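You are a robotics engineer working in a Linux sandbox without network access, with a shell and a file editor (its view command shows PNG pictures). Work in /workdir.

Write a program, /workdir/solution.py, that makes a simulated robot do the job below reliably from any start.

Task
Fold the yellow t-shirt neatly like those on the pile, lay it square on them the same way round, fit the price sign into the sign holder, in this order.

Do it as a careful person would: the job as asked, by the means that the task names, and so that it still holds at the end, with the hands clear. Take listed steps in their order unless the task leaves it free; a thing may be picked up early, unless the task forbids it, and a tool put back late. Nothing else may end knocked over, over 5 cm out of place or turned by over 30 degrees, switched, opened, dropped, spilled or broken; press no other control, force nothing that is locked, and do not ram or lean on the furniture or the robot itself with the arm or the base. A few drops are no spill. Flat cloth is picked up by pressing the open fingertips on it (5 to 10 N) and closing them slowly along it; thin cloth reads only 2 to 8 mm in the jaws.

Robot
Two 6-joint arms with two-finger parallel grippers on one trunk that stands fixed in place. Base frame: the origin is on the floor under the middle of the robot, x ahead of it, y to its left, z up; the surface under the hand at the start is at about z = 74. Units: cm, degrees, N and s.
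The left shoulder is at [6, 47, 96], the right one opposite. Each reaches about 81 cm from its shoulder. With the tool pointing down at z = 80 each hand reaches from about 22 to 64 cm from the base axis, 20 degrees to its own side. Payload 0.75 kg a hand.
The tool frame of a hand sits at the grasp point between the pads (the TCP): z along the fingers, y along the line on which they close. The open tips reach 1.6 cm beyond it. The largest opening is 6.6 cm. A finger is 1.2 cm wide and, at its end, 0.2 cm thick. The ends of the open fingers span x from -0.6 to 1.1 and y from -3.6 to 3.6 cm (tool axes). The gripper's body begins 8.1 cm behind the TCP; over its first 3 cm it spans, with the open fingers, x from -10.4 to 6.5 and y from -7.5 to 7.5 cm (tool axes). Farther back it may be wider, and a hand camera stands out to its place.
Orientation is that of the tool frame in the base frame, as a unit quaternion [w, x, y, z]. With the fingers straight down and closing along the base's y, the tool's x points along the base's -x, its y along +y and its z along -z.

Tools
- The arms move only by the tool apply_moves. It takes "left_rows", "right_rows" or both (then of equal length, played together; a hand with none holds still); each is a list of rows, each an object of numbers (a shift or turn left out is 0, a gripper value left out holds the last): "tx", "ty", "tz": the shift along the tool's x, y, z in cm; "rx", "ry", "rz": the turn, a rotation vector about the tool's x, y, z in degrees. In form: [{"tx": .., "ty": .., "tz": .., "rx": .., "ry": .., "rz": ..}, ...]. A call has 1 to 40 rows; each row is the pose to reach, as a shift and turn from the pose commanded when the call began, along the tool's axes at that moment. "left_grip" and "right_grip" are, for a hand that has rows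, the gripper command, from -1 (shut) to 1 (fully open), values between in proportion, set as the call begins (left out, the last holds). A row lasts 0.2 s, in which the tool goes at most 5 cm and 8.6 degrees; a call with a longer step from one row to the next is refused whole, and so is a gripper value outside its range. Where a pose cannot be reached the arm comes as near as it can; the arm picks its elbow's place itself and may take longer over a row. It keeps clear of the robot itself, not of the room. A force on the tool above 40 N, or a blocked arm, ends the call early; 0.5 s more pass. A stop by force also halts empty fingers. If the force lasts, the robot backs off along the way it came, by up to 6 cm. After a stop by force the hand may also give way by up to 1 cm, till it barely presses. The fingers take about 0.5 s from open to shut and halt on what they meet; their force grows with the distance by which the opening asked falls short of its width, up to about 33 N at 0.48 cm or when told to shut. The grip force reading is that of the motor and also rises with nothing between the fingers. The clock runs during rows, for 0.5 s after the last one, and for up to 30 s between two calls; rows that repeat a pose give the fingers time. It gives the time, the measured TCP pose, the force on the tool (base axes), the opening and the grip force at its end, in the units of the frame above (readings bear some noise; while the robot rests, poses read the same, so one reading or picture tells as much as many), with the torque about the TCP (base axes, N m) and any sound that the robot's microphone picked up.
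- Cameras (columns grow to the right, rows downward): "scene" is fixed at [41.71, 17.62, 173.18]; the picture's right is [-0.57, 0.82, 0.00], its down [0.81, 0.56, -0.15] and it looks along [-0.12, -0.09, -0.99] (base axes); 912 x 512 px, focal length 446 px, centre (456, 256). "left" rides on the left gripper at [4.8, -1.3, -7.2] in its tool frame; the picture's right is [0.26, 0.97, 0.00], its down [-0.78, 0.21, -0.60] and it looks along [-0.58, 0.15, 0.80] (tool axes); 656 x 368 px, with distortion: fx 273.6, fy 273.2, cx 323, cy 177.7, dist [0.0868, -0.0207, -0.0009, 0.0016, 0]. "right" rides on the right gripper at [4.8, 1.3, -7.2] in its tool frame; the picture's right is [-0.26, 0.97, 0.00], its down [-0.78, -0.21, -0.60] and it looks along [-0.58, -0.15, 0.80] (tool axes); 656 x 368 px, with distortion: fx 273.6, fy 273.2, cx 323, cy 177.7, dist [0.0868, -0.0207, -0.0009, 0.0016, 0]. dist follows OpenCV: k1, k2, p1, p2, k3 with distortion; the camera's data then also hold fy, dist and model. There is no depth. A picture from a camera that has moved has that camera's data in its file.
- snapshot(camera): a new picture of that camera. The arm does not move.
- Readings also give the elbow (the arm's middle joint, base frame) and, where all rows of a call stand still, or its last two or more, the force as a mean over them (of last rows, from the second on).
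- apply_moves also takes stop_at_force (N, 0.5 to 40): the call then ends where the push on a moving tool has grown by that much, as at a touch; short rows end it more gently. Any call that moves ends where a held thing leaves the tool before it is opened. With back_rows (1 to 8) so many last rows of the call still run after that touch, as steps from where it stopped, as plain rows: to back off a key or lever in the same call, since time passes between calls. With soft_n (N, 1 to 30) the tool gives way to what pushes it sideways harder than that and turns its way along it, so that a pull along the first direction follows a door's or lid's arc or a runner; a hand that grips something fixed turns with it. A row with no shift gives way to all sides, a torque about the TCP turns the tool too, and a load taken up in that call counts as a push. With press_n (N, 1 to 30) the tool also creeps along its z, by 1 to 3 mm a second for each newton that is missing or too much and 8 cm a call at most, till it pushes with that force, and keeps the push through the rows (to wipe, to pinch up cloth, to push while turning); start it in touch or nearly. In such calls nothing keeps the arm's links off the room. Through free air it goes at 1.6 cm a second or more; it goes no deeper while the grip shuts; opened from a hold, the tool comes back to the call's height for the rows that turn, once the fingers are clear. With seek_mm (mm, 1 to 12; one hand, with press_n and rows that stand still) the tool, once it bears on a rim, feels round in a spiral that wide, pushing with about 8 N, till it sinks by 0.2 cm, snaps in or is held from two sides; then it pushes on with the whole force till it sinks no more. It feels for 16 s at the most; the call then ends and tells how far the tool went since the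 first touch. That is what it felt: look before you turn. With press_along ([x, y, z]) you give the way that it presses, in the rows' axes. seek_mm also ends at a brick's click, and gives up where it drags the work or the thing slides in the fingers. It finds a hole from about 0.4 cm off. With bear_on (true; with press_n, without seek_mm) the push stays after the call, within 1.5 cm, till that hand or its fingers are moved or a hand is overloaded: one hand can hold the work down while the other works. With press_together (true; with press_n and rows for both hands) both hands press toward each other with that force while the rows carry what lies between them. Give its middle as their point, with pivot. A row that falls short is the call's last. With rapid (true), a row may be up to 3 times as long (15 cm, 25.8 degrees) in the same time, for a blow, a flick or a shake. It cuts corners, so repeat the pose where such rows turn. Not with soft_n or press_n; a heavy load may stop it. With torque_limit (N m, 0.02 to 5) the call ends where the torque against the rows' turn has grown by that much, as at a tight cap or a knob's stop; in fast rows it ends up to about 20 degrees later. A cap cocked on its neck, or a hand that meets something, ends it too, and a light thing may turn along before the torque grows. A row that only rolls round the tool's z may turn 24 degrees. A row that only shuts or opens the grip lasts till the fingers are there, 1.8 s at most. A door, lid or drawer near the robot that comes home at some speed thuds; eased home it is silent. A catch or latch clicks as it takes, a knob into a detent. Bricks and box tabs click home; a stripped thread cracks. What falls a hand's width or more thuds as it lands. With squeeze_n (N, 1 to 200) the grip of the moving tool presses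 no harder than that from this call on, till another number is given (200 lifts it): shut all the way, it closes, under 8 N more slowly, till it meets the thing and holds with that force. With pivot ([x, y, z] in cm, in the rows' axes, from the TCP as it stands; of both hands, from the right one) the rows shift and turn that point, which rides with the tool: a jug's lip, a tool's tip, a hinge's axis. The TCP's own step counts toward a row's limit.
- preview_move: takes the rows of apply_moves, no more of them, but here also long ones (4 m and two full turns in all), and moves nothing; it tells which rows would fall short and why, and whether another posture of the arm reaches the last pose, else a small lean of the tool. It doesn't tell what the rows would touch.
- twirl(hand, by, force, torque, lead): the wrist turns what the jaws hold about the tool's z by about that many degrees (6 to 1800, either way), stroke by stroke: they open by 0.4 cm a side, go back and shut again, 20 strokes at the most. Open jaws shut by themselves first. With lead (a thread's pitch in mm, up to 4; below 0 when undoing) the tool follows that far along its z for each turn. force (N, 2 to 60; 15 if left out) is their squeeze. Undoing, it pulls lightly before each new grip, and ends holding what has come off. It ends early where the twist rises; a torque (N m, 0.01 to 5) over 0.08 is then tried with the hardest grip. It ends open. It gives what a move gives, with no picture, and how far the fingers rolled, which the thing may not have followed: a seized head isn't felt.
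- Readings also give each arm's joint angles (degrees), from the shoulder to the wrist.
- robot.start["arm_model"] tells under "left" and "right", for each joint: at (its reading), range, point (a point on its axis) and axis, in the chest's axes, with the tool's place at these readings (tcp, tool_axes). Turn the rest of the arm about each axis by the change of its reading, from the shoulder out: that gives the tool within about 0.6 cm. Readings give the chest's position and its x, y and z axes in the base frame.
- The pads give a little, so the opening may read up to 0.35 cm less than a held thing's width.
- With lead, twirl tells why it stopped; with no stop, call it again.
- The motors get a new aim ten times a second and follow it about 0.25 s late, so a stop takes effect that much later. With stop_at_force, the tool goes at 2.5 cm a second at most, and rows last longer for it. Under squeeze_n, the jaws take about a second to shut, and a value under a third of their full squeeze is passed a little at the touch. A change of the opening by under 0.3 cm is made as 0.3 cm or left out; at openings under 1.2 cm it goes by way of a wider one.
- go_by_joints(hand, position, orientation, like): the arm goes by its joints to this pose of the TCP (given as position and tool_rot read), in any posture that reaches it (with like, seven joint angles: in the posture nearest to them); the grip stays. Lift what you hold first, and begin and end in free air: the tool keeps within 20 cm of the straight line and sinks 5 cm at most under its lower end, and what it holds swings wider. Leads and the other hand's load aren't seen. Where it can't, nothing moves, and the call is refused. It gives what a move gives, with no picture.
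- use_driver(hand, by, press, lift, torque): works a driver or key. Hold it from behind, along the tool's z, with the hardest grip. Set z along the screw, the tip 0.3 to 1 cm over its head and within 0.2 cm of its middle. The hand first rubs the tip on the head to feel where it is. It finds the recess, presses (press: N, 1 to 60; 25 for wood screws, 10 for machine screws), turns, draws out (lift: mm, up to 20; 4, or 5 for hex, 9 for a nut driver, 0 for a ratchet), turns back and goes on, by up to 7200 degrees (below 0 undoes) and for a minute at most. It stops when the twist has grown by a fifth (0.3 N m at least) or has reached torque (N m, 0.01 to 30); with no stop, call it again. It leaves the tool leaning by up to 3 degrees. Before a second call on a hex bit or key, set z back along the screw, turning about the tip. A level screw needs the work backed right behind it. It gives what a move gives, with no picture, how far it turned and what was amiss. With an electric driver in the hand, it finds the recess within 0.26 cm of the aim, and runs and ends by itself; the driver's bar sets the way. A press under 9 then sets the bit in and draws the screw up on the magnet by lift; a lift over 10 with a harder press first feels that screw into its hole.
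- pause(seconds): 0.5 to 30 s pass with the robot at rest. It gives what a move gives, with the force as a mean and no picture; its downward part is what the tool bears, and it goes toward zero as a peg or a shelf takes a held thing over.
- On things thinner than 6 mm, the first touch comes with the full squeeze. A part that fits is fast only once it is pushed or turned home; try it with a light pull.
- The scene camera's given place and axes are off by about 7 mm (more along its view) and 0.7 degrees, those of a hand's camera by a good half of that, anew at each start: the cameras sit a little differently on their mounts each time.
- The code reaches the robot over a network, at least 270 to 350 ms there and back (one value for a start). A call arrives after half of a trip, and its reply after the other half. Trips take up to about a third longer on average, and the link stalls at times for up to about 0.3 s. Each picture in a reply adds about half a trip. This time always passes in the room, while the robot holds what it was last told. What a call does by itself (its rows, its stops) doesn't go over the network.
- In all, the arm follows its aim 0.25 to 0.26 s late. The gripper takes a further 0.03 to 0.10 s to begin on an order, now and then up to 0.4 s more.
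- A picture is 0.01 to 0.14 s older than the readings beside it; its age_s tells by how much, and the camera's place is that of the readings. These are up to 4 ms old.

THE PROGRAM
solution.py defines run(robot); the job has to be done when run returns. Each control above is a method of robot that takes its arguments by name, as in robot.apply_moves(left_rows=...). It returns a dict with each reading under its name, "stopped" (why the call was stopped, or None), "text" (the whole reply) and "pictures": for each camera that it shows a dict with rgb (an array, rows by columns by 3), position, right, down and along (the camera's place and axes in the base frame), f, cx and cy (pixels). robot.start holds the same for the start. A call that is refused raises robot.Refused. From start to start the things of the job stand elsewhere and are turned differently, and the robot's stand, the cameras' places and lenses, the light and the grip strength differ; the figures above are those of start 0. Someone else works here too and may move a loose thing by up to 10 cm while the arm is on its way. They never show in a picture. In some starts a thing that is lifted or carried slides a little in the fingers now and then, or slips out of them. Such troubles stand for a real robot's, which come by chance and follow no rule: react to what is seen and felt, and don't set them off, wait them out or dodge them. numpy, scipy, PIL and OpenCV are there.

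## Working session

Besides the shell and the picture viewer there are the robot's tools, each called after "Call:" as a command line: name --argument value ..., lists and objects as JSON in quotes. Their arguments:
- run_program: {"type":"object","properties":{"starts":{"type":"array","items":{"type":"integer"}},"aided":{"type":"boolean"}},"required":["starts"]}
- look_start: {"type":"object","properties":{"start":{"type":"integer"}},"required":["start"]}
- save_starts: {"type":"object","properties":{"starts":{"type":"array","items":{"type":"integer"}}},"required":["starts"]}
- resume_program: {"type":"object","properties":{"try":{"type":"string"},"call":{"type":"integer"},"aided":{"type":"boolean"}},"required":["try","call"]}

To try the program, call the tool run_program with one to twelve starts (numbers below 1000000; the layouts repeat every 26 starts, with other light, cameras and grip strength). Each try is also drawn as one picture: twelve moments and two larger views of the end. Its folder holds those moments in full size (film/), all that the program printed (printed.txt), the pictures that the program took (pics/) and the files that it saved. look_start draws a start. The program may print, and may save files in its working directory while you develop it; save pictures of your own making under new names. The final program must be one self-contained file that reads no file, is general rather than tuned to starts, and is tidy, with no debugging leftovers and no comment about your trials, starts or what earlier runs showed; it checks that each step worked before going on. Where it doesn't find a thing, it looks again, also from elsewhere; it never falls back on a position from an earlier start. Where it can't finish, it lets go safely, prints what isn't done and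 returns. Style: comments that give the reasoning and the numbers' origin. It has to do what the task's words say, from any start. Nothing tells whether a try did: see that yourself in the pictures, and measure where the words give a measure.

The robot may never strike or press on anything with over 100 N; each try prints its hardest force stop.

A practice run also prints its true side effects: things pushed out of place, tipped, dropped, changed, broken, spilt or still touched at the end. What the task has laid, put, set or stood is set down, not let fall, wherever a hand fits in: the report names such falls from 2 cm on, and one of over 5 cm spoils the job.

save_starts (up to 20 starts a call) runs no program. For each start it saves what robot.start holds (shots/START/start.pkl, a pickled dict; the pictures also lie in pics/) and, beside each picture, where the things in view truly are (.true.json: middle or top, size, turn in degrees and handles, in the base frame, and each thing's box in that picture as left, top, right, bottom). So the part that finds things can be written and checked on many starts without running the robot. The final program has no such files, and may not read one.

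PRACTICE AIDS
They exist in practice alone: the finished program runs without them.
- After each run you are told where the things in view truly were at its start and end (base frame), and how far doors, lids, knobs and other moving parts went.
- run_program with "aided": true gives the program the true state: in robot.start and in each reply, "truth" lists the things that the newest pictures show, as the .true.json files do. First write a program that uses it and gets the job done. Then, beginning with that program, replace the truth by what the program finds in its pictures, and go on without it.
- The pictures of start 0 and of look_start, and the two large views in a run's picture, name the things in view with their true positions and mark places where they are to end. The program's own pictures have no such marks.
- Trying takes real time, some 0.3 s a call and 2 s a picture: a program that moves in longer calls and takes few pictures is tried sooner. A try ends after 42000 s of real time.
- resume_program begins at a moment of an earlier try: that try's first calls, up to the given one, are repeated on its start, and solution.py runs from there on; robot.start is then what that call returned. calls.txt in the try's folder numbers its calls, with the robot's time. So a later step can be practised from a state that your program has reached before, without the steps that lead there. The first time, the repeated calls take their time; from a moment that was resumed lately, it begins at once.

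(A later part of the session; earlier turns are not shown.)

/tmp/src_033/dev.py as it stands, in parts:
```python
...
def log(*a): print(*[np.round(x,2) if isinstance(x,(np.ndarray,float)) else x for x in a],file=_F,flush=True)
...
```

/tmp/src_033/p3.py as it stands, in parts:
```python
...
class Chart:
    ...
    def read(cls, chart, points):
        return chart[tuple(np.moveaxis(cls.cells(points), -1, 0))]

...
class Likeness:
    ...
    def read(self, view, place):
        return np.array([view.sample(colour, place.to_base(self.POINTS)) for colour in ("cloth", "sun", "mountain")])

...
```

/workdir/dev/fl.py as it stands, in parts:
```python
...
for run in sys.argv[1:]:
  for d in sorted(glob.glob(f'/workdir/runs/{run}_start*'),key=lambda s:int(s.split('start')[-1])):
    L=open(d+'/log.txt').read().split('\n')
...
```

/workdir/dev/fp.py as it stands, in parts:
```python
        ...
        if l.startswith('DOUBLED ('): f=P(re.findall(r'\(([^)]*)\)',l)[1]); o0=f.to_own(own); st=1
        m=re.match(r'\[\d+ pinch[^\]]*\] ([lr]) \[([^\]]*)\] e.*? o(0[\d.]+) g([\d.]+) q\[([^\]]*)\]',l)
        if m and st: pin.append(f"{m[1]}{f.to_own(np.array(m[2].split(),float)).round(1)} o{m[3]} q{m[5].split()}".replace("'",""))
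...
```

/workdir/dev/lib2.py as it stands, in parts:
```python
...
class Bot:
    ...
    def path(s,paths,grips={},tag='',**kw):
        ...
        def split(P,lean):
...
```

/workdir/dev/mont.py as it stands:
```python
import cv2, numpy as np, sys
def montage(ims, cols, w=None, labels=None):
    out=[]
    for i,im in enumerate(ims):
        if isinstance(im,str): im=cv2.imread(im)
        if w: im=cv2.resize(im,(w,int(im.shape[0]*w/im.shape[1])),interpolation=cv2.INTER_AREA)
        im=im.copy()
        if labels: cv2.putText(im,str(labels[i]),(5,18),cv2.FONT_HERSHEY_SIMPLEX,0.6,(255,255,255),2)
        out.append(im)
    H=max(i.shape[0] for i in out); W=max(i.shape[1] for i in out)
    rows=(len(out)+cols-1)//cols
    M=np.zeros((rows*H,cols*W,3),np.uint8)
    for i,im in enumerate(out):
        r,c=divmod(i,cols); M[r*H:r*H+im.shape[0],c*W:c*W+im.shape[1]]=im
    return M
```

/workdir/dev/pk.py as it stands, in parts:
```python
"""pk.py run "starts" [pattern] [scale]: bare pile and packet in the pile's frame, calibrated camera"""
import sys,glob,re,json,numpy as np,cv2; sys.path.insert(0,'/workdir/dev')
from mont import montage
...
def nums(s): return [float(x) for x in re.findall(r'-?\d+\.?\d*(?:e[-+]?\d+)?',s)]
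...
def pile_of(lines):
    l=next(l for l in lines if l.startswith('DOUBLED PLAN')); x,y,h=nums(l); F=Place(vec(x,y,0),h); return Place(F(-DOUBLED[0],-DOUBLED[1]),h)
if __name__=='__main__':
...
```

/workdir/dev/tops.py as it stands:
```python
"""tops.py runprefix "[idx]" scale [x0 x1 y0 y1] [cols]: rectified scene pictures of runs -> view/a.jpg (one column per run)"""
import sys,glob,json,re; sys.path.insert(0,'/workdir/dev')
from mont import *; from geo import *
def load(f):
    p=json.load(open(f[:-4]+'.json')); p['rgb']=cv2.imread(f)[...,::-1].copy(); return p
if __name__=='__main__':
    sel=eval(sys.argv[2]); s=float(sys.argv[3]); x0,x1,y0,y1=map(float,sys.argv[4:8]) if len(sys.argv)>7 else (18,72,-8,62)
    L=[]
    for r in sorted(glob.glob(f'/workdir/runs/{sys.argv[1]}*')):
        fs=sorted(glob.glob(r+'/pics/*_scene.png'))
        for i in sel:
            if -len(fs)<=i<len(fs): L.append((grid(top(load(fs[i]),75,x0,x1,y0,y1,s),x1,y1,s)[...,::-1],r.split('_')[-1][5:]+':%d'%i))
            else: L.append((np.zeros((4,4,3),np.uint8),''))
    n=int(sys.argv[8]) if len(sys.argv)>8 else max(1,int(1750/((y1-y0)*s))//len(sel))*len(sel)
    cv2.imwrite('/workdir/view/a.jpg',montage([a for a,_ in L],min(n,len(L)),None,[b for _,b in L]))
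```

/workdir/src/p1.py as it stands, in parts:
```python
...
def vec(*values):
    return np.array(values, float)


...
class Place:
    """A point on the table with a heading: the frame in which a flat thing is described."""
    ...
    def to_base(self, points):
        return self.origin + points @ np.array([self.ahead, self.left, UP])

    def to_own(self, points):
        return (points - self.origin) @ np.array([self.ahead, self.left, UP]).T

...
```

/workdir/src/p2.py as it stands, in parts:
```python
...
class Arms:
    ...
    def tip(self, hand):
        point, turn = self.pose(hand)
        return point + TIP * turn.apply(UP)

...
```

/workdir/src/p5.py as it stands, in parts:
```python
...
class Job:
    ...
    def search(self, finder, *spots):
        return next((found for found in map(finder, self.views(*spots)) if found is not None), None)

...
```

View /workdir/view/p034.jpg

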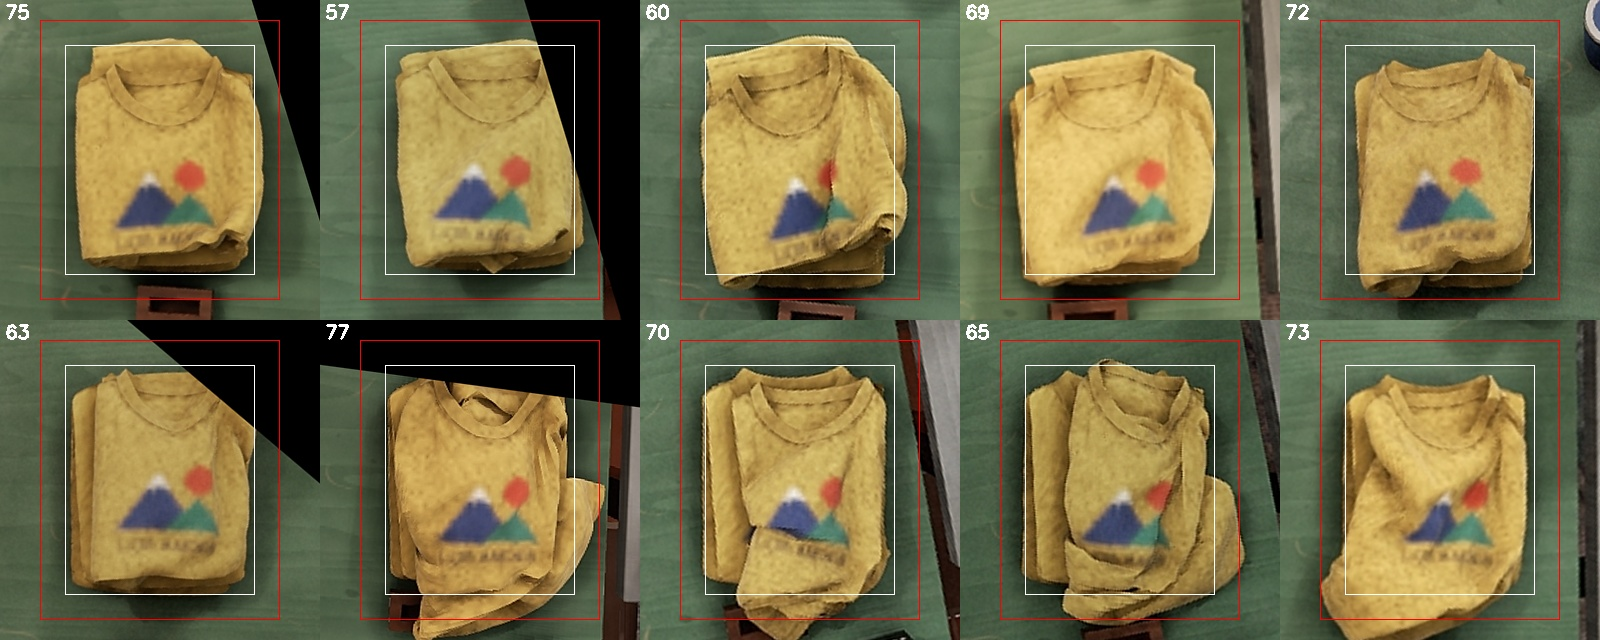

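View /workdir/view/d034.jpg

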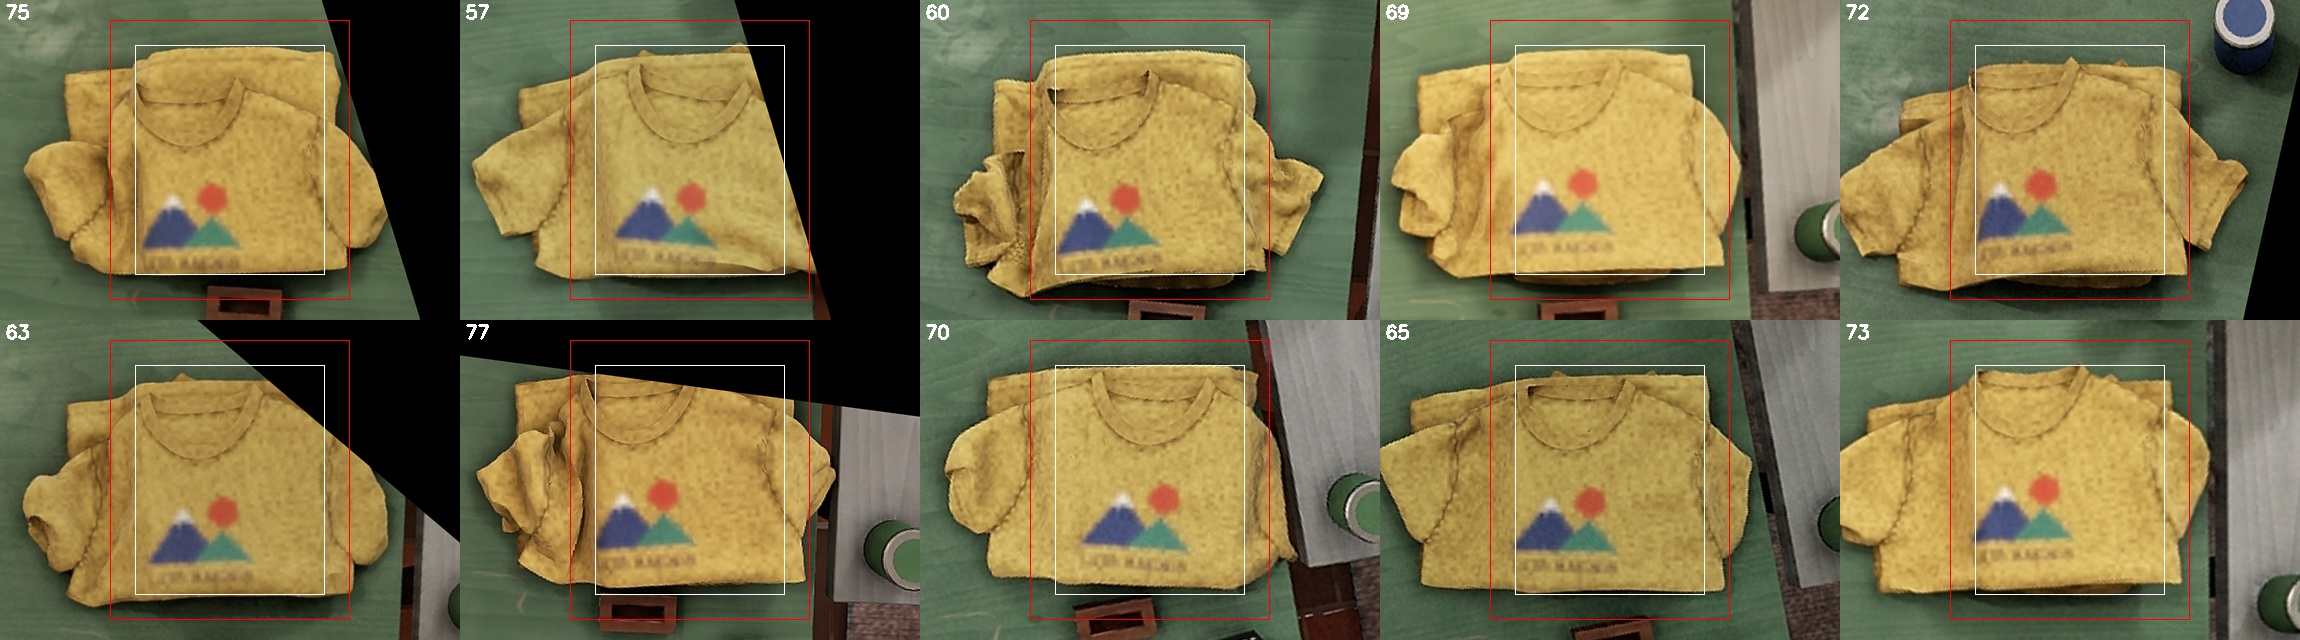

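```bash
cd /workdir; grep -n "" runs/034_start70/log.txt | sed -n '/DOUBLED (/,/HELD AT/p' | cut -c1-260; echo; grep -n "" runs/034_start75/log.txt | sed -n '/DOUBLED (/,/HELD AT/p' | cut -c1-260; grep "calibrate" runs/034_start70/log.txt | cut -c1-220
```

```text
194:DOUBLED (48.2 0.4 h-10.1) (47.2 -1.5 h-10.1) [-0.63 -2.01] -6.06 1.0 0.7198852
195:[149 hover t=303.0 w=2189] r [ 64.4 -12.3  92. ] e[-0.1 -0.1 -1. ] F[-7 -5 -2] o2.48 g0.1 q[34 -1 61  0] | l [48.1 -9.2 91.7] e[ 0.   0.4 -1.3] F[-5  7 -1] o2.51 g0.0 q[35 -1 52  0] 
196:  snap 150 scene ('own', [[70.2, 9.5, 75.2], [66.0, -17.3, 74.4], [53.1, -19.1, 66.5], [62.0, 14.7, 74.1]], [67.1, -6.5, 78.7], 79.8) ([58.1, -4.6], -11.0) ([57.8, -4.5], -13.0)
197:DISTURBED 0.0
198:[151 pinch t=305.5 w=2191] r [ 63.6 -12.8  82. ] e[-0.  -0.2 -0.5] F[1 0 1] o5.97 g0.2 q[57 -4 36  5] | l [47.  -9.2 82. ] e[-0.1  0.1 -0.5] F[ 0 -2  2] o4.03 g0.0 q[ 47 -40  41  58] 
199:[152 pinch t=306.9 w=2204] r [ 63.6 -12.6  80.5] e[-0.  -0.2  0.1] F[-4 -3  7] o5.97 g0.0 q[57 -4 33  6] | l [47.  -9.2 80.1] e[-0.1  0.3 -0.3] F[-4  7  7] o4.03 g0.4 q[ 47 -41  39  59] 
200:[153 pinch t=308.8 w=2239] r [ 63.7 -12.6  80.5] e[ 0.  -0.2  0.1] F[-4 -4  8] o5.97 g0.0 q[57 -4 33  6] 
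201:[154 pinch t=310.2 w=2268] r [ 63.2 -11.9  80.4] e[-0.4  0.7 -0.1] F[-5  0  8] o1.35 g1.7 q[57 -4 33  6] 
202:[155 pinch t=311.7 w=2297] r [ 63.3 -11.9  80.3] e[ 0.1 -0.   0.3] F[-7 -1  9] o0.46 g3.3 q[57 -4 33  6] 
203:[156 grip_test t=313.3 w=2324] r [ 63.6 -12.2  80.4] e[ 0.3 -0.3  0.3] F[-4 -1  8] o1.42 g0.1 q[57 -4 32  6] 
204:[157 grip_test t=319.1 w=2441] r [ 63.6 -12.   80.3] e[ 0.4 -0.1  0.3] F[-2  0  8] o0.4 g4.5 q[57 -4 32  6] 
205:[158 grip_test t=321.1 w=2484] r [ 63.6 -12.   80.3] e[ 0.4 -0.1  0.3] F[-2  0  9] o0.4 g3.8 q[57 -4 32  6] 
206:[159 grip_test t=322.6 w=2513] r [ 63.6 -12.1  80.3] e[ 0.4 -0.2  0.3] F[-3  0  8] o0.46 g1.1 q[57 -4 32  6] 
207:[160 grip_test t=323.8 w=2541] r [ 63.7 -12.2  80.3] e[ 0.4 -0.2  0.3] F[-2 -2  7] o0.26 g21.9 q[57 -5 32  6] 
208:GRIP right [(0.46, 3.3), (1.42, 0.1), ('R2', 0.4, 4.5), ('R4', 0.4, 3.8), (0.46, 1.1), ('R6', 0.26, 21.9)]
209:[161 pinch t=325.6 w=2586] l [47.1 -9.4 80.1] e[-0.   0.1 -0.3] F[-3  5  6] o4.03 g0.7 q[ 46 -42  39  59] 
210:[162 pinch t=327.2 w=2626] l [47.3 -9.4 80.2] e[ 0.2 -0.   0.1] F[ 0 -2  6] o1.22 g2.2 q[ 46 -43  39  61] 
211:[163 pinch t=328.8 w=2664] l [47.4 -9.4 80.2] e[ 0.1 -0.1  0.3] F[-3  9  8] o0.49 g5.7 q[ 46 -43  39  61] 
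212:[164 grip_test t=330.3 w=2704] l [47.3 -9.5 80.2] e[-0.  -0.2  0.3] F[-1  4  9] o0.79 g0.4 q[ 46 -43  39  61] 
213:[165 grip_test t=331.5 w=2733] l [47.4 -9.5 80.2] e[ 0.  -0.2  0.3] F[-1  1  9] o0.33 g16.7 q[ 46 -43  38  61] 
214:GRIP left [(0.49, 5.7), (0.79, 0.4), ('R1', 0.33, 16.7)]
215:[166 pinch t=332.9 w=2757] r [ 64.6 -13.5  80.4] e[ 1.4 -1.6  0.4] F[ 4 -3 12] o5.87 g0.1 q[57 -5 32  6] 
216:[167 pinch t=334.5 w=2788] r [ 62.7 -13.2  81.8] e[ 0.2 -0.8 -0.7] F[2 0 2] o6.01 g0.0 q[62 -5 32  7] 
217:[168 pinch t=335.9 w=2814] r [ 62.6 -12.7  80.5] e[ 0.4 -1.1  0. ] F[-6 -5  9] o5.97 g0.1 q[62 -6 31  9] 
218:[169 pinch t=337.7 w=2848] r [ 62.7 -12.6  80.5] e[ 0.5 -1.1  0.1] F[-4 -4  8] o5.97 g0.0 q[62 -7 31  9] 
219:[170 pinch t=339.1 w=2873] r [ 62.2 -11.7  80.4] e[-0.4  0.9 -0.1] F[-2  0  6] o1.12 g0.9 q[62 -6 30  9] 
220:[171 pinch t=340.6 w=2898] r [ 62.3 -11.7  80.3] e[ 0.1 -0.   0.2] F[-6 -2  8] o0.43 g7.2 q[61 -7 30  9] 
221:[172 grip_test t=342.3 w=2929] r [ 62.5 -12.   80.3] e[ 0.3 -0.3  0.3] F[-2 -1  7] o0.82 g1.0 q[61 -6 30  8] 
222:[173 grip_test t=343.6 w=2954] r [ 62.5 -11.9  80.3] e[ 0.3 -0.2  0.2] F[-3 -1  8] o0.36 g21.9 q[61 -6 30  9] 
223:GRIP right [(0.43, 7.2), (0.82, 1.0), ('R1', 0.36, 21.9)]
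224:HELD AT [ 2.72 -7.88 78.88] [17.82 -7.26 79.02]

184:DOUBLED (47.8 -5.0 h3.4) (45.1 -4.1 h3.4) [-2.58  1.05] -0.36 1.0 0.68102175
185:[140 hover t=297.3 w=2125] r [ 64.  -11.1  92. ] e[-0.1 -0.5 -1. ] F[-6 -4 -1] o2.48 g0.0 q[40 -1 54  0] | l [ 50.3 -11.   91.5] e[ 0.   0.3 -1.5] F[-5  7 -1] o2.51 g0.1 q[36  1 40  0] 
186:  snap 141 scene ('own', [[67.2, 12.2, 74.9], [70.6, -16.9, 76.1], [55.4, -20.4, 74.2], [56.5, 14.4, 75.0]], [65.7, -2.1, 78.8], 79.7) ([59.0, -7.4], 4.0) ([59.0, -6.9], 1.0)
187:DISTURBED 0.0
188:[142 pinch t=299.7 w=2129] r [ 63.2 -11.2  82. ] e[-0.2 -0.1 -0.4] F[1 1 1] o5.97 g0.0 q[ 53  10  38 -18] | l [ 49.4 -10.3  81.7] e[ 0.   0.2 -0.6] F[ 1 -1  1] o4.03 g0.2 q[ 44 -28  31  38] 
189:[143 pinch t=301.2 w=2144] r [ 63.4 -11.1  80.2] e[-0.2 -0.  -0.1] F[-8 -5  7] o5.97 g0.5 q[ 53  11  37 -18] | l [ 49.3 -10.3  79.6] e[-0.1  0.5 -0.6] F[-4  6  4] o4.03 g0.0 q[ 44 -29  30  40] 
190:[144 pinch t=303.1 w=2181] r [ 63.4 -11.   80.3] e[-0.2  0.  -0.1] F[-6 -3  8] o5.97 g0.4 q[ 53  11  36 -19] 
191:[145 pinch t=305.9 w=2234] r [ 63.2 -10.4  80.3] e[-0.2  0.6 -0. ] F[-6  0  8] o1.29 g1.5 q[ 53  11  36 -18] 
192:[146 pinch t=307.4 w=2265] r [ 63.2 -10.3  80.2] e[-0.   0.1  0.3] F[-7 -2  9] o0.4 g33.0 q[ 53  11  36 -19] 
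193:GRIP right [(0.4, 33.0)]
194:[147 pinch t=309.3 w=2303] l [ 49.5 -10.5  79.5] e[ 0.1  0.3 -0.7] F[-1  3  5] o4.03 g0.7 q[ 43 -30  29  40] 
195:[148 pinch t=310.7 w=2332] l [ 50.1 -10.2  79.6] e[0.6 0.3 0. ] F[-2  8  7] o1.16 g2.3 q[ 43 -30  29  41] 
196:[149 pinch t=311.9 w=2362] l [ 50.1 -10.3  79.6] e[ 0.  -0.1  0.3] F[2 4 9] o0.36 g33.3 q[ 43 -31  29  41] 
197:GRIP left [(0.36, 33.3)]
198:HELD AT [ 5.07 -7.46 78.55] [18.88 -6.89 78.96]
[4 calibrate t=10.4 w=8] l [ 52.2  21.  103.2] e[-0.4  0.2 -0.8] F[-3  3  0] o0.0 g15.4 q[96  0 33  0] | r [ 52.6   0.5 102.9] e[ 0.  -0.4 -1.1] F[-4 -4 -2] o0.0 g15.7 q[52  0 48  0] 
[6 calibrate t=12.7 w=10] l [ 40.8  20.7 102.6] e[ 0.2 -0.2 -1.4] F[ 3 -2  1] o0.0 g15.0 q[112   0  36   0] | r [ 41.    0.9 101.1] e[ 0.4  0.1 -2.9] F[4 5 0] o0.0 g15.9 q[80  0 37  0] 
[8 calibrate t=15.8 w=13] l [37.2 20.6 94. ] e[ 0.2  0.  -0. ] F[ 1 -1  2] o0.0 g15.6 q[151   0 -66   0] | r [37.2  0.7 93.8] e[ 0.2  0.1 -0.2] F[1 1 2] o0.0 g15.5 q[116   0 -48   0] 
[10 calibrate t=18.3 w=16] l [48.6 20.6 93.4] e[-0.4  0.  -0.6] F[-4  2  1] o0.0 g15.6 q[131   0 -56   0] | r [48.6  0.3 93.3] e[-0.4 -0.3 -0.7] F[-2 -3  2] o0.0 g15.6 q[ 99   0 -39   0] 
[12 calibrate t=20.4 w=18] l [44.6 24.6 96.6] e[ 0.1 -0.1 -1.4] F[ 2 -2 -3] o0.0 g15.3 q[143   0 -53   0] | r [44.4 -3.4 95.4] e[-0.  -0.1 -2.5] F[ 3  4 -2] o0.0 g15.7 q[113   0 -40   0] 
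```

```bash
cd /workdir; cat > dev/far.py <<'E'
import sys,glob,re; sys.path.insert(0,'/workdir/dev')
from pk import *
for run in sys.argv[1:]:
  for d in sorted(glob.glob(f'/workdir/runs/{run}_start*')):
    lines=open(d+'/log.txt').read().split('\n')
    try: i=max(k for k,l in enumerate(lines) if l.startswith('DOUBLED (')); j=next(k for k,l in enumerate(lines) if l.startswith('HELD AT'))
    except Exception: continue
    x=nums(next(l for l in lines if l.startswith('DOUBLED PLAN'))); F=Place(vec(x[0],x[1],0),x[2]); P=Place(F(10.9,-(3.2 if run>='034' else 4.2)),F.heading)
    f=nums(lines[i]); fold=Place(vec(f[3],f[4],0),f[5])
    s=next(l for l in lines[i::-1] if 'snap' in l and 'own' in l); t=nums(s[s.index('own'):]); c=P.to_own(np.array(t[:15]).reshape(5,3))
    held=nums(lines[j]); tip=P.to_own(fold.to_base(np.array(held[3:6])))
    o=[re.search(r'r \[.*? o([-\d.]+) g([-\d.]+)',l).groups() for l in lines[i:j+3] if re.search(r'\[\d+ (pinch|grip_test|carry)',l) and re.search(r'r \[',l)]
    z=[re.search(r'r \[.*? o([-\d.]+)',l).group(1) for l in lines if 'calibrate' in l]
    rel=[l for l in lines if 'REL' in l]; r=nums(rel[0]) if rel else [0]*10
    print(d[-2:],'fold',P.to_own(fold.origin)[:2].round(1),'hem',c[0,:2].round(1),c[1,:2].round(1),'neck',c[4,:2].round(1),'tip',tip.round(1),'zero',z[-1],'o',[a for a,b in o if float(a)<1],'hem end',r[2])
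E
python3 dev/far.py 033 034
```

```text
55 fold [-11.5   4.4] hem [ 6.8 21.1] [10.8 -9.1] neck [9.1 3.8] tip [ 7.1 -4.3 78.9] zero 0.0 o ['0.4', '0.4', '0.4'] hem end 8.5
56 fold [-13.1   4.3] hem [ 9.3 17. ] [ 10.4 -11.4] neck [8.2 3. ] tip [ 4.7 -4.6 78.8] zero 0.0 o ['0.39', '0.0', '0.53', '0.42', '0.42'] hem end 8.3
58 fold [-12.5   5.7] hem [ 9.8 19.2] [ 10.6 -10.1] neck [8.6 4.7] tip [ 6.  -2.9 79. ] zero 0.0 o ['0.52', '0.46', '0.46'] hem end 9.1
59 fold [-11.8   5.4] hem [ 9.7 19.1] [  9.8 -11. ] neck [9.  4.8] tip [ 6.7 -3.2 79. ] zero 0.0 o ['0.5', '0.5', '0.48', '0.48'] hem end 6.9
62 fold [-13.1   5.1] hem [ 7.6 21.3] [11.2 -8.1] neck [7.9 5.2] tip [ 4.4 -3.5 79. ] zero 0.0 o ['0.31', '0.0', '0.53', '0.47', '0.47'] hem end 8.3
67 fold [-11.7   5.9] hem [ 8.5 17.7] [  9.7 -11.1] neck [8.8 5. ] tip [ 6.9 -2.9 79. ] zero 0.0 o ['0.48', '0.47', '0.45', '0.45'] hem end 6.1
70 fold [-11.4   4. ] hem [10.7 17.4] [  9.8 -10.9] neck [9.3 3.5] tip [ 6.9 -4.5 79. ] zero 0.0 o ['0.49', '0.46', '0.4', '0.3'] hem end -12.3
72 fold [-12.5   5.6] hem [ 9.6 16.1] [ 10.6 -11.5] neck [9.6 3.6] tip [ 6.1 -3.  79.1] zero 0.0 o ['0.49', '0.42', '0.39', '0.39'] hem end 8.4
74 fold [-12.1   5.9] hem [ 8.7 19.9] [ 10.4 -10.5] neck [8.5 5.3] tip [ 6.2 -2.7 78.7] zero 0.0 o ['0.48', '0.4', '0.4', '0.4'] hem end 7.7
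75 fold [-13.9   5.9] hem [ 9.4 19.7] [11.4 -9.4] neck [6.9 6.2] tip [ 4.5 -2.4 79. ] zero 0.0 o ['0.49', '0.4', '0.4'] hem end 11.2
53 fold [-14.8   3.7] hem [ 5.1 25.8] [13.4 -2.5] neck [4.9 0.9] tip [ 3.2 -3.7 79. ] zero 0.0 o ['0.42', '0.52', '0.32', '0.42', '0.7', '0.32', '0.32'] hem end 16.7
57 fold [-12.9   2.3] hem [ 8.1 18.3] [ 10.6 -11.1] neck [7.5 0.3] tip [ 6.2 -4.9 78.5] zero 0.0 o ['0.67', '0.6', '0.89', '0.48', '0.48', '0.46'] hem end 8.6
60 fold [-13.7   4.8] hem [ 9.3 17.6] [10.1 -8.6] neck [7.4 5.7] tip [ 5.2 -2.3 79.3] zero 0.0 o ['0.54', '0.67', '0.38', '0.38', '0.38'] hem end 7.6
63 fold [-12.9   3. ] hem [ 8.4 17.4] [  9.8 -10.1] neck [8.2 3.1] tip [ 5.  -4.1 78.8] zero 0.0 o ['0.41', '0.36', '0.34', '0.34', '0.38', '0.38'] hem end 6.3
65 fold [-12.    4.3] hem [ 8.1 19.5] [ 10.5 -10.5] neck [9.4 3.1] tip [ 5.7 -2.8 79.3] zero 0.0 o ['0.51', '0.41', '0.49', '0.29', '0.44', '0.44', '0.81', '0.32', '0.32', '0.32'] hem end -12.7
69 fold [-11.5   4.4] hem [ 9.3 18.8] [10.  -8.8] neck [8.4 4.7] tip [ 6.3 -2.6 78.9] zero 0.0 o ['0.5', '0.5', '0.5', '0.47', '0.75', '0.33', '0.6', '0.47', '0.47', '0.47'] hem end 7.0
70 fold [-11.6   1.2] hem [ 9.2 16. ] [  9.7 -11.1] neck [ 8.9 -0.3] tip [ 6.3 -6.1 79. ] zero 0.0 o ['0.46', '0.4', '0.4', '0.46', '0.26', '0.43', '0.82', '0.36', '0.33', '0.33'] hem end -13.8
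72 fold [-12.2   5.4] hem [ 8.1 18.6] [  9.4 -11.4] neck [8.9 5. ] tip [ 6.9 -1.9 79.1] zero 0.0 o ['0.42', '0.39'] hem end 9.2
73 fold [-10.9   4.8] hem [ 7.8 19.4] [  9.6 -10.8] neck [10.4  3.6] tip [ 7.  -2.3 78.8] zero 0.0 o ['0.46', '0.76', '0.32', '0.49', '0.35', '0.32', '0.32'] hem end -15.0
75 fold [-13.5   4.3] hem [ 9.5 19.2] [ 11.2 -10. ] neck [7.1 5. ] tip [ 5.3 -2.6 79. ] zero 0.0 o ['0.4', '0.36', '0.36'] hem end 5.6
77 fold [-11.4   4.9] hem [ 8.9 17.8] [  9.3 -11. ] neck [9.2 5.2] tip [ 6.4 -2.2 78.6] zero 0.0 o ['0.33', '0.67', '0.26', '0.26', '0.37', '0.7', '0.3', '0.3', '0.3', '0.3'] hem end -13.7
```

```bash
cd /workdir; cat dev/dh.py; python3 dev/dh.py 034; python3 dev/dh.py 033; grep -h "^FLAT (" runs/034_start{75,57,60,73,77,70,72,65}/log.txt
```

```text
"""doubling hang and result in the fold's frame"""
import sys,re,glob,pickle,numpy as np
run=sys.argv[1]
def way(h): return np.array([np.cos(np.radians(h)),np.sin(np.radians(h))])
for d in sorted(glob.glob(f'/workdir/runs/{run}_start*'),key=lambda s:int(s.split('start')[-1])):
    L=open(d+'/log.txt').read().split('\n'); S={s['n']:s for s in pickle.load(open(d+'/snaps.pkl','rb'))}
    for i,l in enumerate(L):
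        m=re.match(r'DOUBLED PLAN \((\S+) (\S+) h(\S+)\)',l)
        if not m: continue
        o=np.array([float(m[1]),float(m[2])]); h=float(m[3]); out=[]
        ns=[int(x.split()[1]) for x in L[i:] if re.match(r'  snap \d+ scene',x)][:2]
        for k,n in enumerate(ns):
            s=S[n]; t=s['truth'].get('yellow t-shirt')
            if not t: continue
            P=np.array(t[0]['own_corners']+[t[0]['neck']]); c=np.array([*o,74.])
            if k==0: c=(np.array(s['left_position'])+s['right_position'])/2
            Q=np.c_[(P[:,:2]-c[:2])@way(h),(P[:,:2]-c[:2])@way(h+90),P[:,2]-c[2]]
            out.append(' '.join('%d,%d,%d'%tuple(np.round(q)) for q in Q) if k==0 else ' '.join('%.1f,%.1f'%tuple(q[:2]) for q in Q))
        print(d.split('start')[-1],' || '.join(out))
53 16,22,-6 24,-6,-6 -3,-18,1 11,16,-4 16,-3,-1 || 16.0,22.6 24.3,-5.7 -0.6,-19.0 11.2,16.7 15.8,-2.3
55 16,16,-6 23,-5,-6 2,-16,-3 10,20,-5 22,0,-1 || 16.7,16.0 23.5,-4.6 4.0,-15.6 10.4,20.0 22.1,0.2
57 18,15,-5 21,-14,-3 3,-20,-5 10,19,-5 18,-3,-1 || 19.0,15.1 21.5,-14.3 3.7,-19.6 10.5,18.9 18.4,-2.9
60 20,14,-6 21,-12,-5 11,-19,-6 9,17,-5 18,3,-1 || 20.2,14.4 21.0,-11.8 11.4,-19.6 8.5,17.0 18.3,2.5
63 19,15,-6 20,-13,-5 9,-15,-6 10,18,-6 19,0,-1 || 19.3,14.2 20.7,-13.3 8.9,-16.0 9.7,17.5 19.1,-0.1
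65 19,17,-5 21,-14,-3 10,-16,-6 14,18,-6 20,0,-1 || 19.0,16.3 21.4,-13.7 10.6,-15.7 14.3,18.3 20.3,-0.1
69 19,16,-5 21,-12,-5 9,-15,-6 10,17,-5 19,2,-1 || 20.2,15.6 20.9,-12.0 9.1,-15.6 10.5,17.1 19.3,1.5
70 20,14,-5 20,-14,-6 6,-18,-11 11,17,-6 20,-3,-1 || 20.1,12.8 20.6,-14.3 8.2,-18.3 11.1,16.5 19.8,-3.5
72 18,15,-6 20,-15,-2 12,-21,-5 9,21,-5 19,1,-1 || 19.0,15.4 20.3,-14.6 12.3,-20.6 9.0,21.1 19.8,1.8
73 18,17,-5 20,-14,-1 13,-16,-6 12,23,-5 21,1,-1 || 18.7,16.2 20.5,-14.0 13.2,-16.1 12.0,22.8 21.3,0.4
75 20,16,-5 22,-14,-4 6,-16,-6 10,18,-5 18,2,-1 || 20.4,16.0 22.1,-13.2 6.7,-15.8 9.8,18.8 18.0,1.8
77 19,14,-6 20,-15,-4 10,-19,-7 10,17,-6 20,2,-1 || 19.8,14.6 20.2,-14.2 10.5,-18.7 9.9,17.2 20.1,2.0
53 18,16,-6 22,-13,-3 5,-20,-5 4,13,-5 10,-1,-1 || 17.9,16.2 21.6,-13.0 5.7,-19.8 5.2,13.0 9.6,-1.2
55 17,16,-5 21,-14,-2 11,-15,-6 9,19,-6 20,-1,-1 || 17.7,16.9 21.7,-13.3 11.9,-14.8 8.8,19.7 20.0,-0.4
56 20,12,-6 21,-16,-3 9,-18,-6 10,17,-6 19,-2,-1 || 20.2,12.8 21.3,-15.6 9.1,-17.0 9.8,18.1 19.1,-1.2
58 20,14,-5 21,-15,-1 9,-19,-6 11,19,-6 19,0,-1 || 20.7,15.0 21.5,-14.3 8.7,-18.8 11.1,19.3 19.5,0.5
59 20,15,-6 21,-15,-2 10,-20,-6 9,20,-4 20,1,-1 || 20.6,14.9 20.7,-15.2 10.2,-20.4 9.1,20.0 19.9,0.6
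62 18,17,-5 22,-13,-1 8,-17,-6 9,20,-5 18,1,-1 || 18.5,17.1 22.1,-12.3 8.7,-16.7 9.5,20.1 18.8,1.0
67 19,14,-5 21,-15,-3 10,-18,-10 9,20,-6 20,1,-1 || 19.4,13.5 20.6,-15.3 10.3,-18.0 9.1,20.4 19.7,0.8
70 21,14,-5 21,-15,-4 8,-18,-6 9,16,-6 20,-1,-1 || 21.6,13.2 20.7,-15.1 7.8,-17.8 9.1,16.1 20.2,-0.7
72 20,12,-6 21,-16,-3 11,-20,-6 9,20,-6 20,-1,0 || 20.5,11.9 21.5,-15.7 11.7,-20.1 9.7,19.5 20.5,-0.6
74 19,16,-5 21,-15,-1 11,-16,-6 8,20,-5 19,1,-1 || 19.6,15.7 21.3,-14.7 10.6,-16.2 7.9,19.9 19.4,1.1
75 20,15,-5 22,-14,-2 9,-16,-6 8,20,-5 18,2,-1 || 20.3,15.5 22.3,-13.6 9.1,-15.9 7.3,20.2 17.8,2.0
FLAT (56.3 17.9 h-55.0) (45.6 36.8 h-60.8) 1.0 0.78377 1.0 [26.02  0.91 26.8   2.61]
FLAT (56.8 18.8 h-45.0) (41.9 30.5 h-44.1) 1.0 0.6641655 1.0 [24.89 -0.13 26.09  1.62]
FLAT (52.7 17.0 h-20.0) (36.1 26.2 h-13.6) 1.0 0.7661419 1.0 [25.89  3.67 26.92  4.8 ]
FLAT (56.7 17.2 h-13.6) (36.5 23.9 h-17.5) 1.0 0.7875205 1.0 [24.92  2.39 25.96  3.84]
FLAT (54.0 17.9 h-60.0) (41.7 39.2 h-61.9) 0.94 0.7014304 1.0 [26.18  0.73 27.31  2.41]
FLAT (56.3 18.9 h-55.0) (45.6 37.8 h-58.5) 1.0 0.6569073 0.95 [25.59  1.39 26.91  3.08]
FLAT (54.3 20.9 h-55.0) (38.5 40.8 h-50.5) 1.0 0.41154164 0.95 [26.61 -0.97 27.73  0.8 ]
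FLAT (51.7 22.0 h-20.0) (30.1 29.3 h-22.7) 1.0 0.6370059 1.0 [25.8   2.09 27.05  3.91]
FLAT (52.5 14.8 h-65.0) (43.3 37.6 h-69.3) 1.0 0.6719819 1.0 [26.16  0.97 27.43  2.67]
```

```bash
cd /workdir; cat > dev/ex.py <<'E'
import sys,glob,re; sys.path.insert(0,'/workdir/dev')
from pk import *
import pickle
for run in sys.argv[1:]:
  for d in sorted(glob.glob(f'/workdir/runs/{run}_start*')):
    lines=open(d+'/log.txt').read().split('\n')
    try: i=max(k for k,l in enumerate(lines) if l.startswith('FLAT (')); j=next(k for k,l in enumerate(lines) if l.startswith('DOUBLED PLAN'));k2=max(k for k,l in enumerate(lines) if l.startswith('DOUBLED ('))
    except Exception: continue
    f=nums(lines[i]); hem=Place(vec(f[3],f[4],0),f[5])
    def tr(i):
        s=next(l for l in lines[i::-1] if 'snap' in l and 'own' in l); return np.array(nums(s[s.index('own'):])[:15]).reshape(5,3)
    c=hem.to_own(tr(i))
    pos={}
    for l in lines[i:j]:
        for h in 'lr':
            m=re.search(r'\b'+h+r' \[([^\]]*)\]',l)
            if m and l.startswith('['): pos[h]=hem.to_own(np.array(nums(m[1])))
    x=nums(lines[j]); F=Place(vec(x[0],x[1],0),x[2]); e=F.to_own(tr(k2))
    print(d[-2:],'flat hem',c[0,:2].round(1),c[1,:2].round(1),'neck',c[4,:2].round(1),'mtn',round(f[-4],1) if len(f)>10 else None,'pinch',pos['l'][:2].round(1),pos['r'][:2].round(1),'pred %.1f'%(pos['l'][0]+pos['r'][0]-(c[0,0]+c[1,0])/2-c[4,0]),'exp %.1f'%((e[0,0]+e[1,0])/2-e[4,0]),'right %.1f'%(e[1,0]-e[4,0]), 'hem %.1f neck %.1f'%(e[1,0],e[4,0]))
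E
python3 dev/ex.py 033 034
```

```text
53 flat hem [-0.7 14. ] [ -0.3 -16.2] neck [20.8 -3.2] mtn 24.0 pinch [22.9 13.3] [ 22.  -14.6] pred 24.6 exp 10.2 right 12.0 hem 21.6 neck 9.6
55 flat hem [ 0.9 16. ] [  2.1 -14.4] neck [21.3 -3. ] mtn 26.1 pinch [22.5 13.4] [ 21.9 -14. ] pred 21.6 exp -0.3 right 1.6 hem 21.7 neck 20.0
56 flat hem [ 1.1 13.7] [  6.3 -10. ] neck [21.7 -1.7] mtn 26.2 pinch [23.1 13.6] [ 20.4 -14.6] pred 18.1 exp 1.6 right 2.2 hem 21.3 neck 19.1
58 flat hem [ 0.9 14.7] [  1.  -15.5] neck [22.7 -0.2] mtn 25.6 pinch [22.7 13.2] [ 21.3 -14.5] pred 20.4 exp 1.6 right 2.0 hem 21.5 neck 19.5
59 flat hem [ 0.3 15.6] [  0.9 -15.7] neck [23.4 -1.1] mtn 25.8 pinch [23.8 12.8] [ 21.8 -14.3] pred 21.6 exp 0.8 right 0.8 hem 20.7 neck 19.9
62 flat hem [ 0.6 15.2] [  0.7 -14.5] neck [24.5 -1.1] mtn 26.1 pinch [22.6 13.4] [ 22.7 -14.1] pred 20.2 exp 1.5 right 3.4 hem 22.1 neck 18.8
67 flat hem [ 0.7 15.8] [  0.5 -15.1] neck [26.2 -0.9] mtn 26.0 pinch [23.2 12.7] [ 21.7 -13.9] pred 18.1 exp 0.3 right 0.9 hem 20.6 neck 19.7
70 flat hem [ 0.7 13. ] [  4.9 -10.4] neck [23.2 -0.4] mtn 26.4 pinch [23.  13.8] [ 21.8 -14.6] pred 18.8 exp 1.0 right 0.5 hem 20.7 neck 20.2
72 flat hem [ 1.  15.3] [  1.  -15.4] neck [23.7 -0.9] mtn 26.1 pinch [22.8 13.7] [ 22.9 -14.2] pred 21.0 exp 0.5 right 1.0 hem 21.5 neck 20.5
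74 flat hem [ 0.7 14.6] [  0.6 -15.4] neck [27.  -1.6] mtn 26.1 pinch [23.  13.1] [ 21.9 -14.4] pred 17.2 exp 1.0 right 1.9 hem 21.3 neck 19.4
75 flat hem [-0.4 14.8] [  0.6 -15. ] neck [25.   0.4] mtn 25.8 pinch [22.7 13.1] [ 22.3 -14.6] pred 19.8 exp 3.5 right 4.5 hem 22.3 neck 17.8
53 flat hem [-0.9 15.1] [ -0.7 -16.3] neck [26.2 -2.8] mtn None pinch [22.4 13.2] [ 21.3 -15. ] pred 18.3 exp 4.4 right 8.6 hem 24.3 neck 15.8
55 flat hem [ 1.1 16.7] [  0.2 -14.8] neck [22.4 -1.4] mtn None pinch [21.9 13.4] [ 21.6 -14.4] pred 20.4 exp -2.0 right 1.4 hem 23.5 neck 22.1
57 flat hem [ 0.9 14.8] [  1.7 -15.2] neck [21.9 -1.1] mtn 24.9 pinch [22.1 13.1] [ 22.6 -14.4] pred 21.5 exp 1.8 right 3.1 hem 21.5 neck 18.4
60 flat hem [ 0.2 14.5] [  0.1 -15. ] neck [20.8 -0.5] mtn 24.9 pinch [22.2 13.6] [ 22.7 -12.2] pred 24.0 exp 2.3 right 2.7 hem 21.0 neck 18.3
63 flat hem [ 0.1 13.5] [  0.6 -17. ] neck [26.1 -1.2] mtn 25.7 pinch [23.  13.1] [ 22.4 -13.9] pred 18.9 exp 0.9 right 1.6 hem 20.7 neck 19.1
65 flat hem [ 1.  15.2] [  0.8 -15.3] neck [25.4 -1.6] mtn 26.2 pinch [22.2 13.5] [ 21.4 -14.3] pred 17.4 exp -0.1 right 1.1 hem 21.4 neck 20.3
69 flat hem [ 0.2 14.2] [  0.2 -15.2] neck [25.4  0.5] mtn 25.8 pinch [22.8 13.1] [ 22.2 -14.4] pred 19.3 exp 1.2 right 1.5 hem 20.9 neck 19.3
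70 flat hem [ 1.5 14.4] [ 4.5 -9.8] neck [24.  -1.5] mtn 26.6 pinch [22.4 13.8] [ 21.4 -14.4] pred 16.8 exp 0.5 right 0.8 hem 20.6 neck 19.8
72 flat hem [ 1.1 15.1] [  1.1 -15.6] neck [25.7 -1.4] mtn 25.8 pinch [22.3 13.8] [ 22.3 -14.3] pred 17.8 exp -0.2 right 0.5 hem 20.3 neck 19.8
73 flat hem [ 1.2 15.4] [  0.5 -14.9] neck [24.4 -2.4] mtn 26.2 pinch [22.5 13.4] [ 22.5 -13.8] pred 19.9 exp -1.7 right -0.8 hem 20.5 neck 21.3
75 flat hem [-0.7 14. ] [ -0.2 -14.8] neck [29.4 -0.2] mtn 26.0 pinch [22.2 13.4] [ 21.4 -14.7] pred 14.5 exp 3.2 right 4.0 hem 22.1 neck 18.0
77 flat hem [ 0.7 13.9] [  0.8 -15. ] neck [24.5 -1.2] mtn 25.6 pinch [22.1 13.4] [ 22.1 -14.4] pred 19.0 exp -0.1 right 0.1 hem 20.2 neck 20.1
```

```bash
cd /workdir; for s in 53 55 60 75 65 63 77 70 57 69 72 73; do echo "== $s $(grep -h ^MODE runs/034_start$s/log.txt)"; grep -h -E "^(TIPS|HANG first)" runs/034_start$s/log.txt | tr '\n' ' '; echo; done; ls runs | sed 's/_start.*//' | sort | uniq -c | tr '\n' ' '; cat dev/tag.py
```

```text
== 53 MODE False (10, 18)
TIPS 1.1 0.5 TIPS 1.5 0.7 HANG first lag -1.3 1,17,-28 -1,-11,-26 -1,-22,1 3,23,-3 1,4,-6 
== 55 MODE False (10, 18)
TIPS 0.6 1.7 TIPS 0.5 0.9 TIPS 0.5 0.6 HANG first lag -0.3 1,19,-27 -1,-10,-26 -1,-22,1 1,22,-1 1,2,-8 
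== 60 MODE False (18, 26)
TIPS 0.5 0.7 TIPS 0.9 0.5 TIPS 0.9 0.5 HANG first lag -0.8 -2,18,-27 0,-9,-27 -1,-22,0 0,23,-2 2,4,-9 
== 75 MODE False (18, 26)
TIPS 0.4 1.0 TIPS 0.7 1.0 TIPS 0.7 1.0 HANG first lag -0.1 1,14,-31 -1,-15,-28 -1,-23,1 0,21,-1 4,2,-5 
== 65 MODE False (18, 26)
TIPS 1.4 1.0 TIPS 0.3 1.3 TIPS 0.3 1.3 HANG first lag 0.7 0,15,-32 -1,-15,-31 -1,-22,0 1,22,-2 3,-1,-11 
== 63 MODE False (10, 18)
TIPS 0.4 0.8 TIPS 1.0 1.0 HANG first lag 0.1 1,14,-30 -1,-15,-27 -1,-23,0 1,23,-1 1,1,-7 
== 77 MODE True (10, 18)
TIPS 0.5 0.6 TIPS 0.8 0.4 TIPS 0.8 0.4 TIPS 1.0 0.5 HANG first lag -0.8 2,17,-27 -3,-11,-29 -1,-22,-1 1,21,2 2,1,-8 
== 70 MODE True (10, 18)
TIPS 0.4 0.5 TIPS 0.7 1.6 TIPS 0.9 1.7 TIPS 0.9 1.7 HANG first lag -0.5 0,14,-32 -2,-14,-31 -1,-22,-1 2,23,2 1,0,-10 
== 57 MODE True (18, 26)
TIPS 0.5 0.8 TIPS 8.9 0.7 TIPS 2.4 0.6 TIPS 0.4 0.4 HANG first lag -1.3 1,14,-26 -2,-15,-26 -2,-21,-1 1,22,2 2,0,-7 
== 69 MODE True (18, 26)
TIPS 0.4 1.4 TIPS 0.8 0.7 TIPS 0.8 0.7 HANG first lag -1.3 2,19,-29 -2,-9,-31 0,-22,-2 1,22,1 2,3,-8 
== 72 MODE True (18, 26)
TIPS 0.8 1.2 TIPS 1.4 1.3 TIPS 1.3 1.4 HANG first lag -1.2 2,17,-29 0,-11,-31 0,-22,-2 1,21,1 5,0,-11 
== 73 MODE True (10, 18)
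TIPS 2.5 1.1 TIPS 0.7 0.9 TIPS 0.7 0.9 HANG first lag -0.8 1,16,-29 -3,-13,-30 -2,-22,-1 1,22,0 2,-2,-10 
      1 002       1 004       3 005       6 006       5 007       4 008       1 009       1 010       8 011       8 012       8 013       8 014       1 015       6 016       1 017       1 018       4 020       6 021       6 022       6 023       6 024       4 025       4 026       1 027      12 028      12 029      12 030      12 031      12 032      12 033      12 034 """tag.py run "starts" "PATTERN@k;PATTERN@k+d" scale x0 x1 y0 y1 [cols] [z]: scene picture last taken before the k-th line matching PATTERN (d pictures later)"""
import sys,glob,re; sys.path.insert(0,'/workdir/dev')
from tops import *
run=sys.argv[1]; s=float(sys.argv[4]); x0,x1,y0,y1=map(float,sys.argv[5:9]); L=[]; specs=sys.argv[3].split(';'); z=float(sys.argv[10]) if len(sys.argv)>10 else 75
for n in sys.argv[2].split():
    d=f'/workdir/runs/{run}_start{n}'; fs=sorted(glob.glob(d+'/pics/*_scene.png')); lines=open(d+'/log.txt').read().split('\n')
    cnt=np.cumsum([bool(re.match(r'  snap \d+ scene',l)) for l in lines]); off=len(fs)-1-cnt[-1]
    for sp in specs:
        pat,k=sp.split('@'); k,_,dd=k.partition(':'); hits=[i for i,l in enumerate(lines) if re.search(pat,l)] if pat else [len(lines)-1]
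        try: i=cnt[hits[int(k)]]+off+int(dd or 0); L.append((grid(top(load(fs[i]),z,x0,x1,y0,y1,s),x1,y1,s)[...,::-1],n+':'+fs[i][-13:-10]))
        except IndexError: L.append((np.zeros((4,4,3),np.uint8),''))
cv2.imwrite('/workdir/view/a.jpg',montage([a for a,_ in L],int(sys.argv[9]) if len(sys.argv)>9 else len(specs),None,[b for _,b in L]))
```

```bash
cd /workdir; python3 dev/tag.py 034 "53 55 60 75 57 73" "^TIPS@0;^HANG first@0;^FLAT \(@0" 6 20 85 -20 60 5 76
```

```text
(no output)
```

View /workdir/view/a.jpg

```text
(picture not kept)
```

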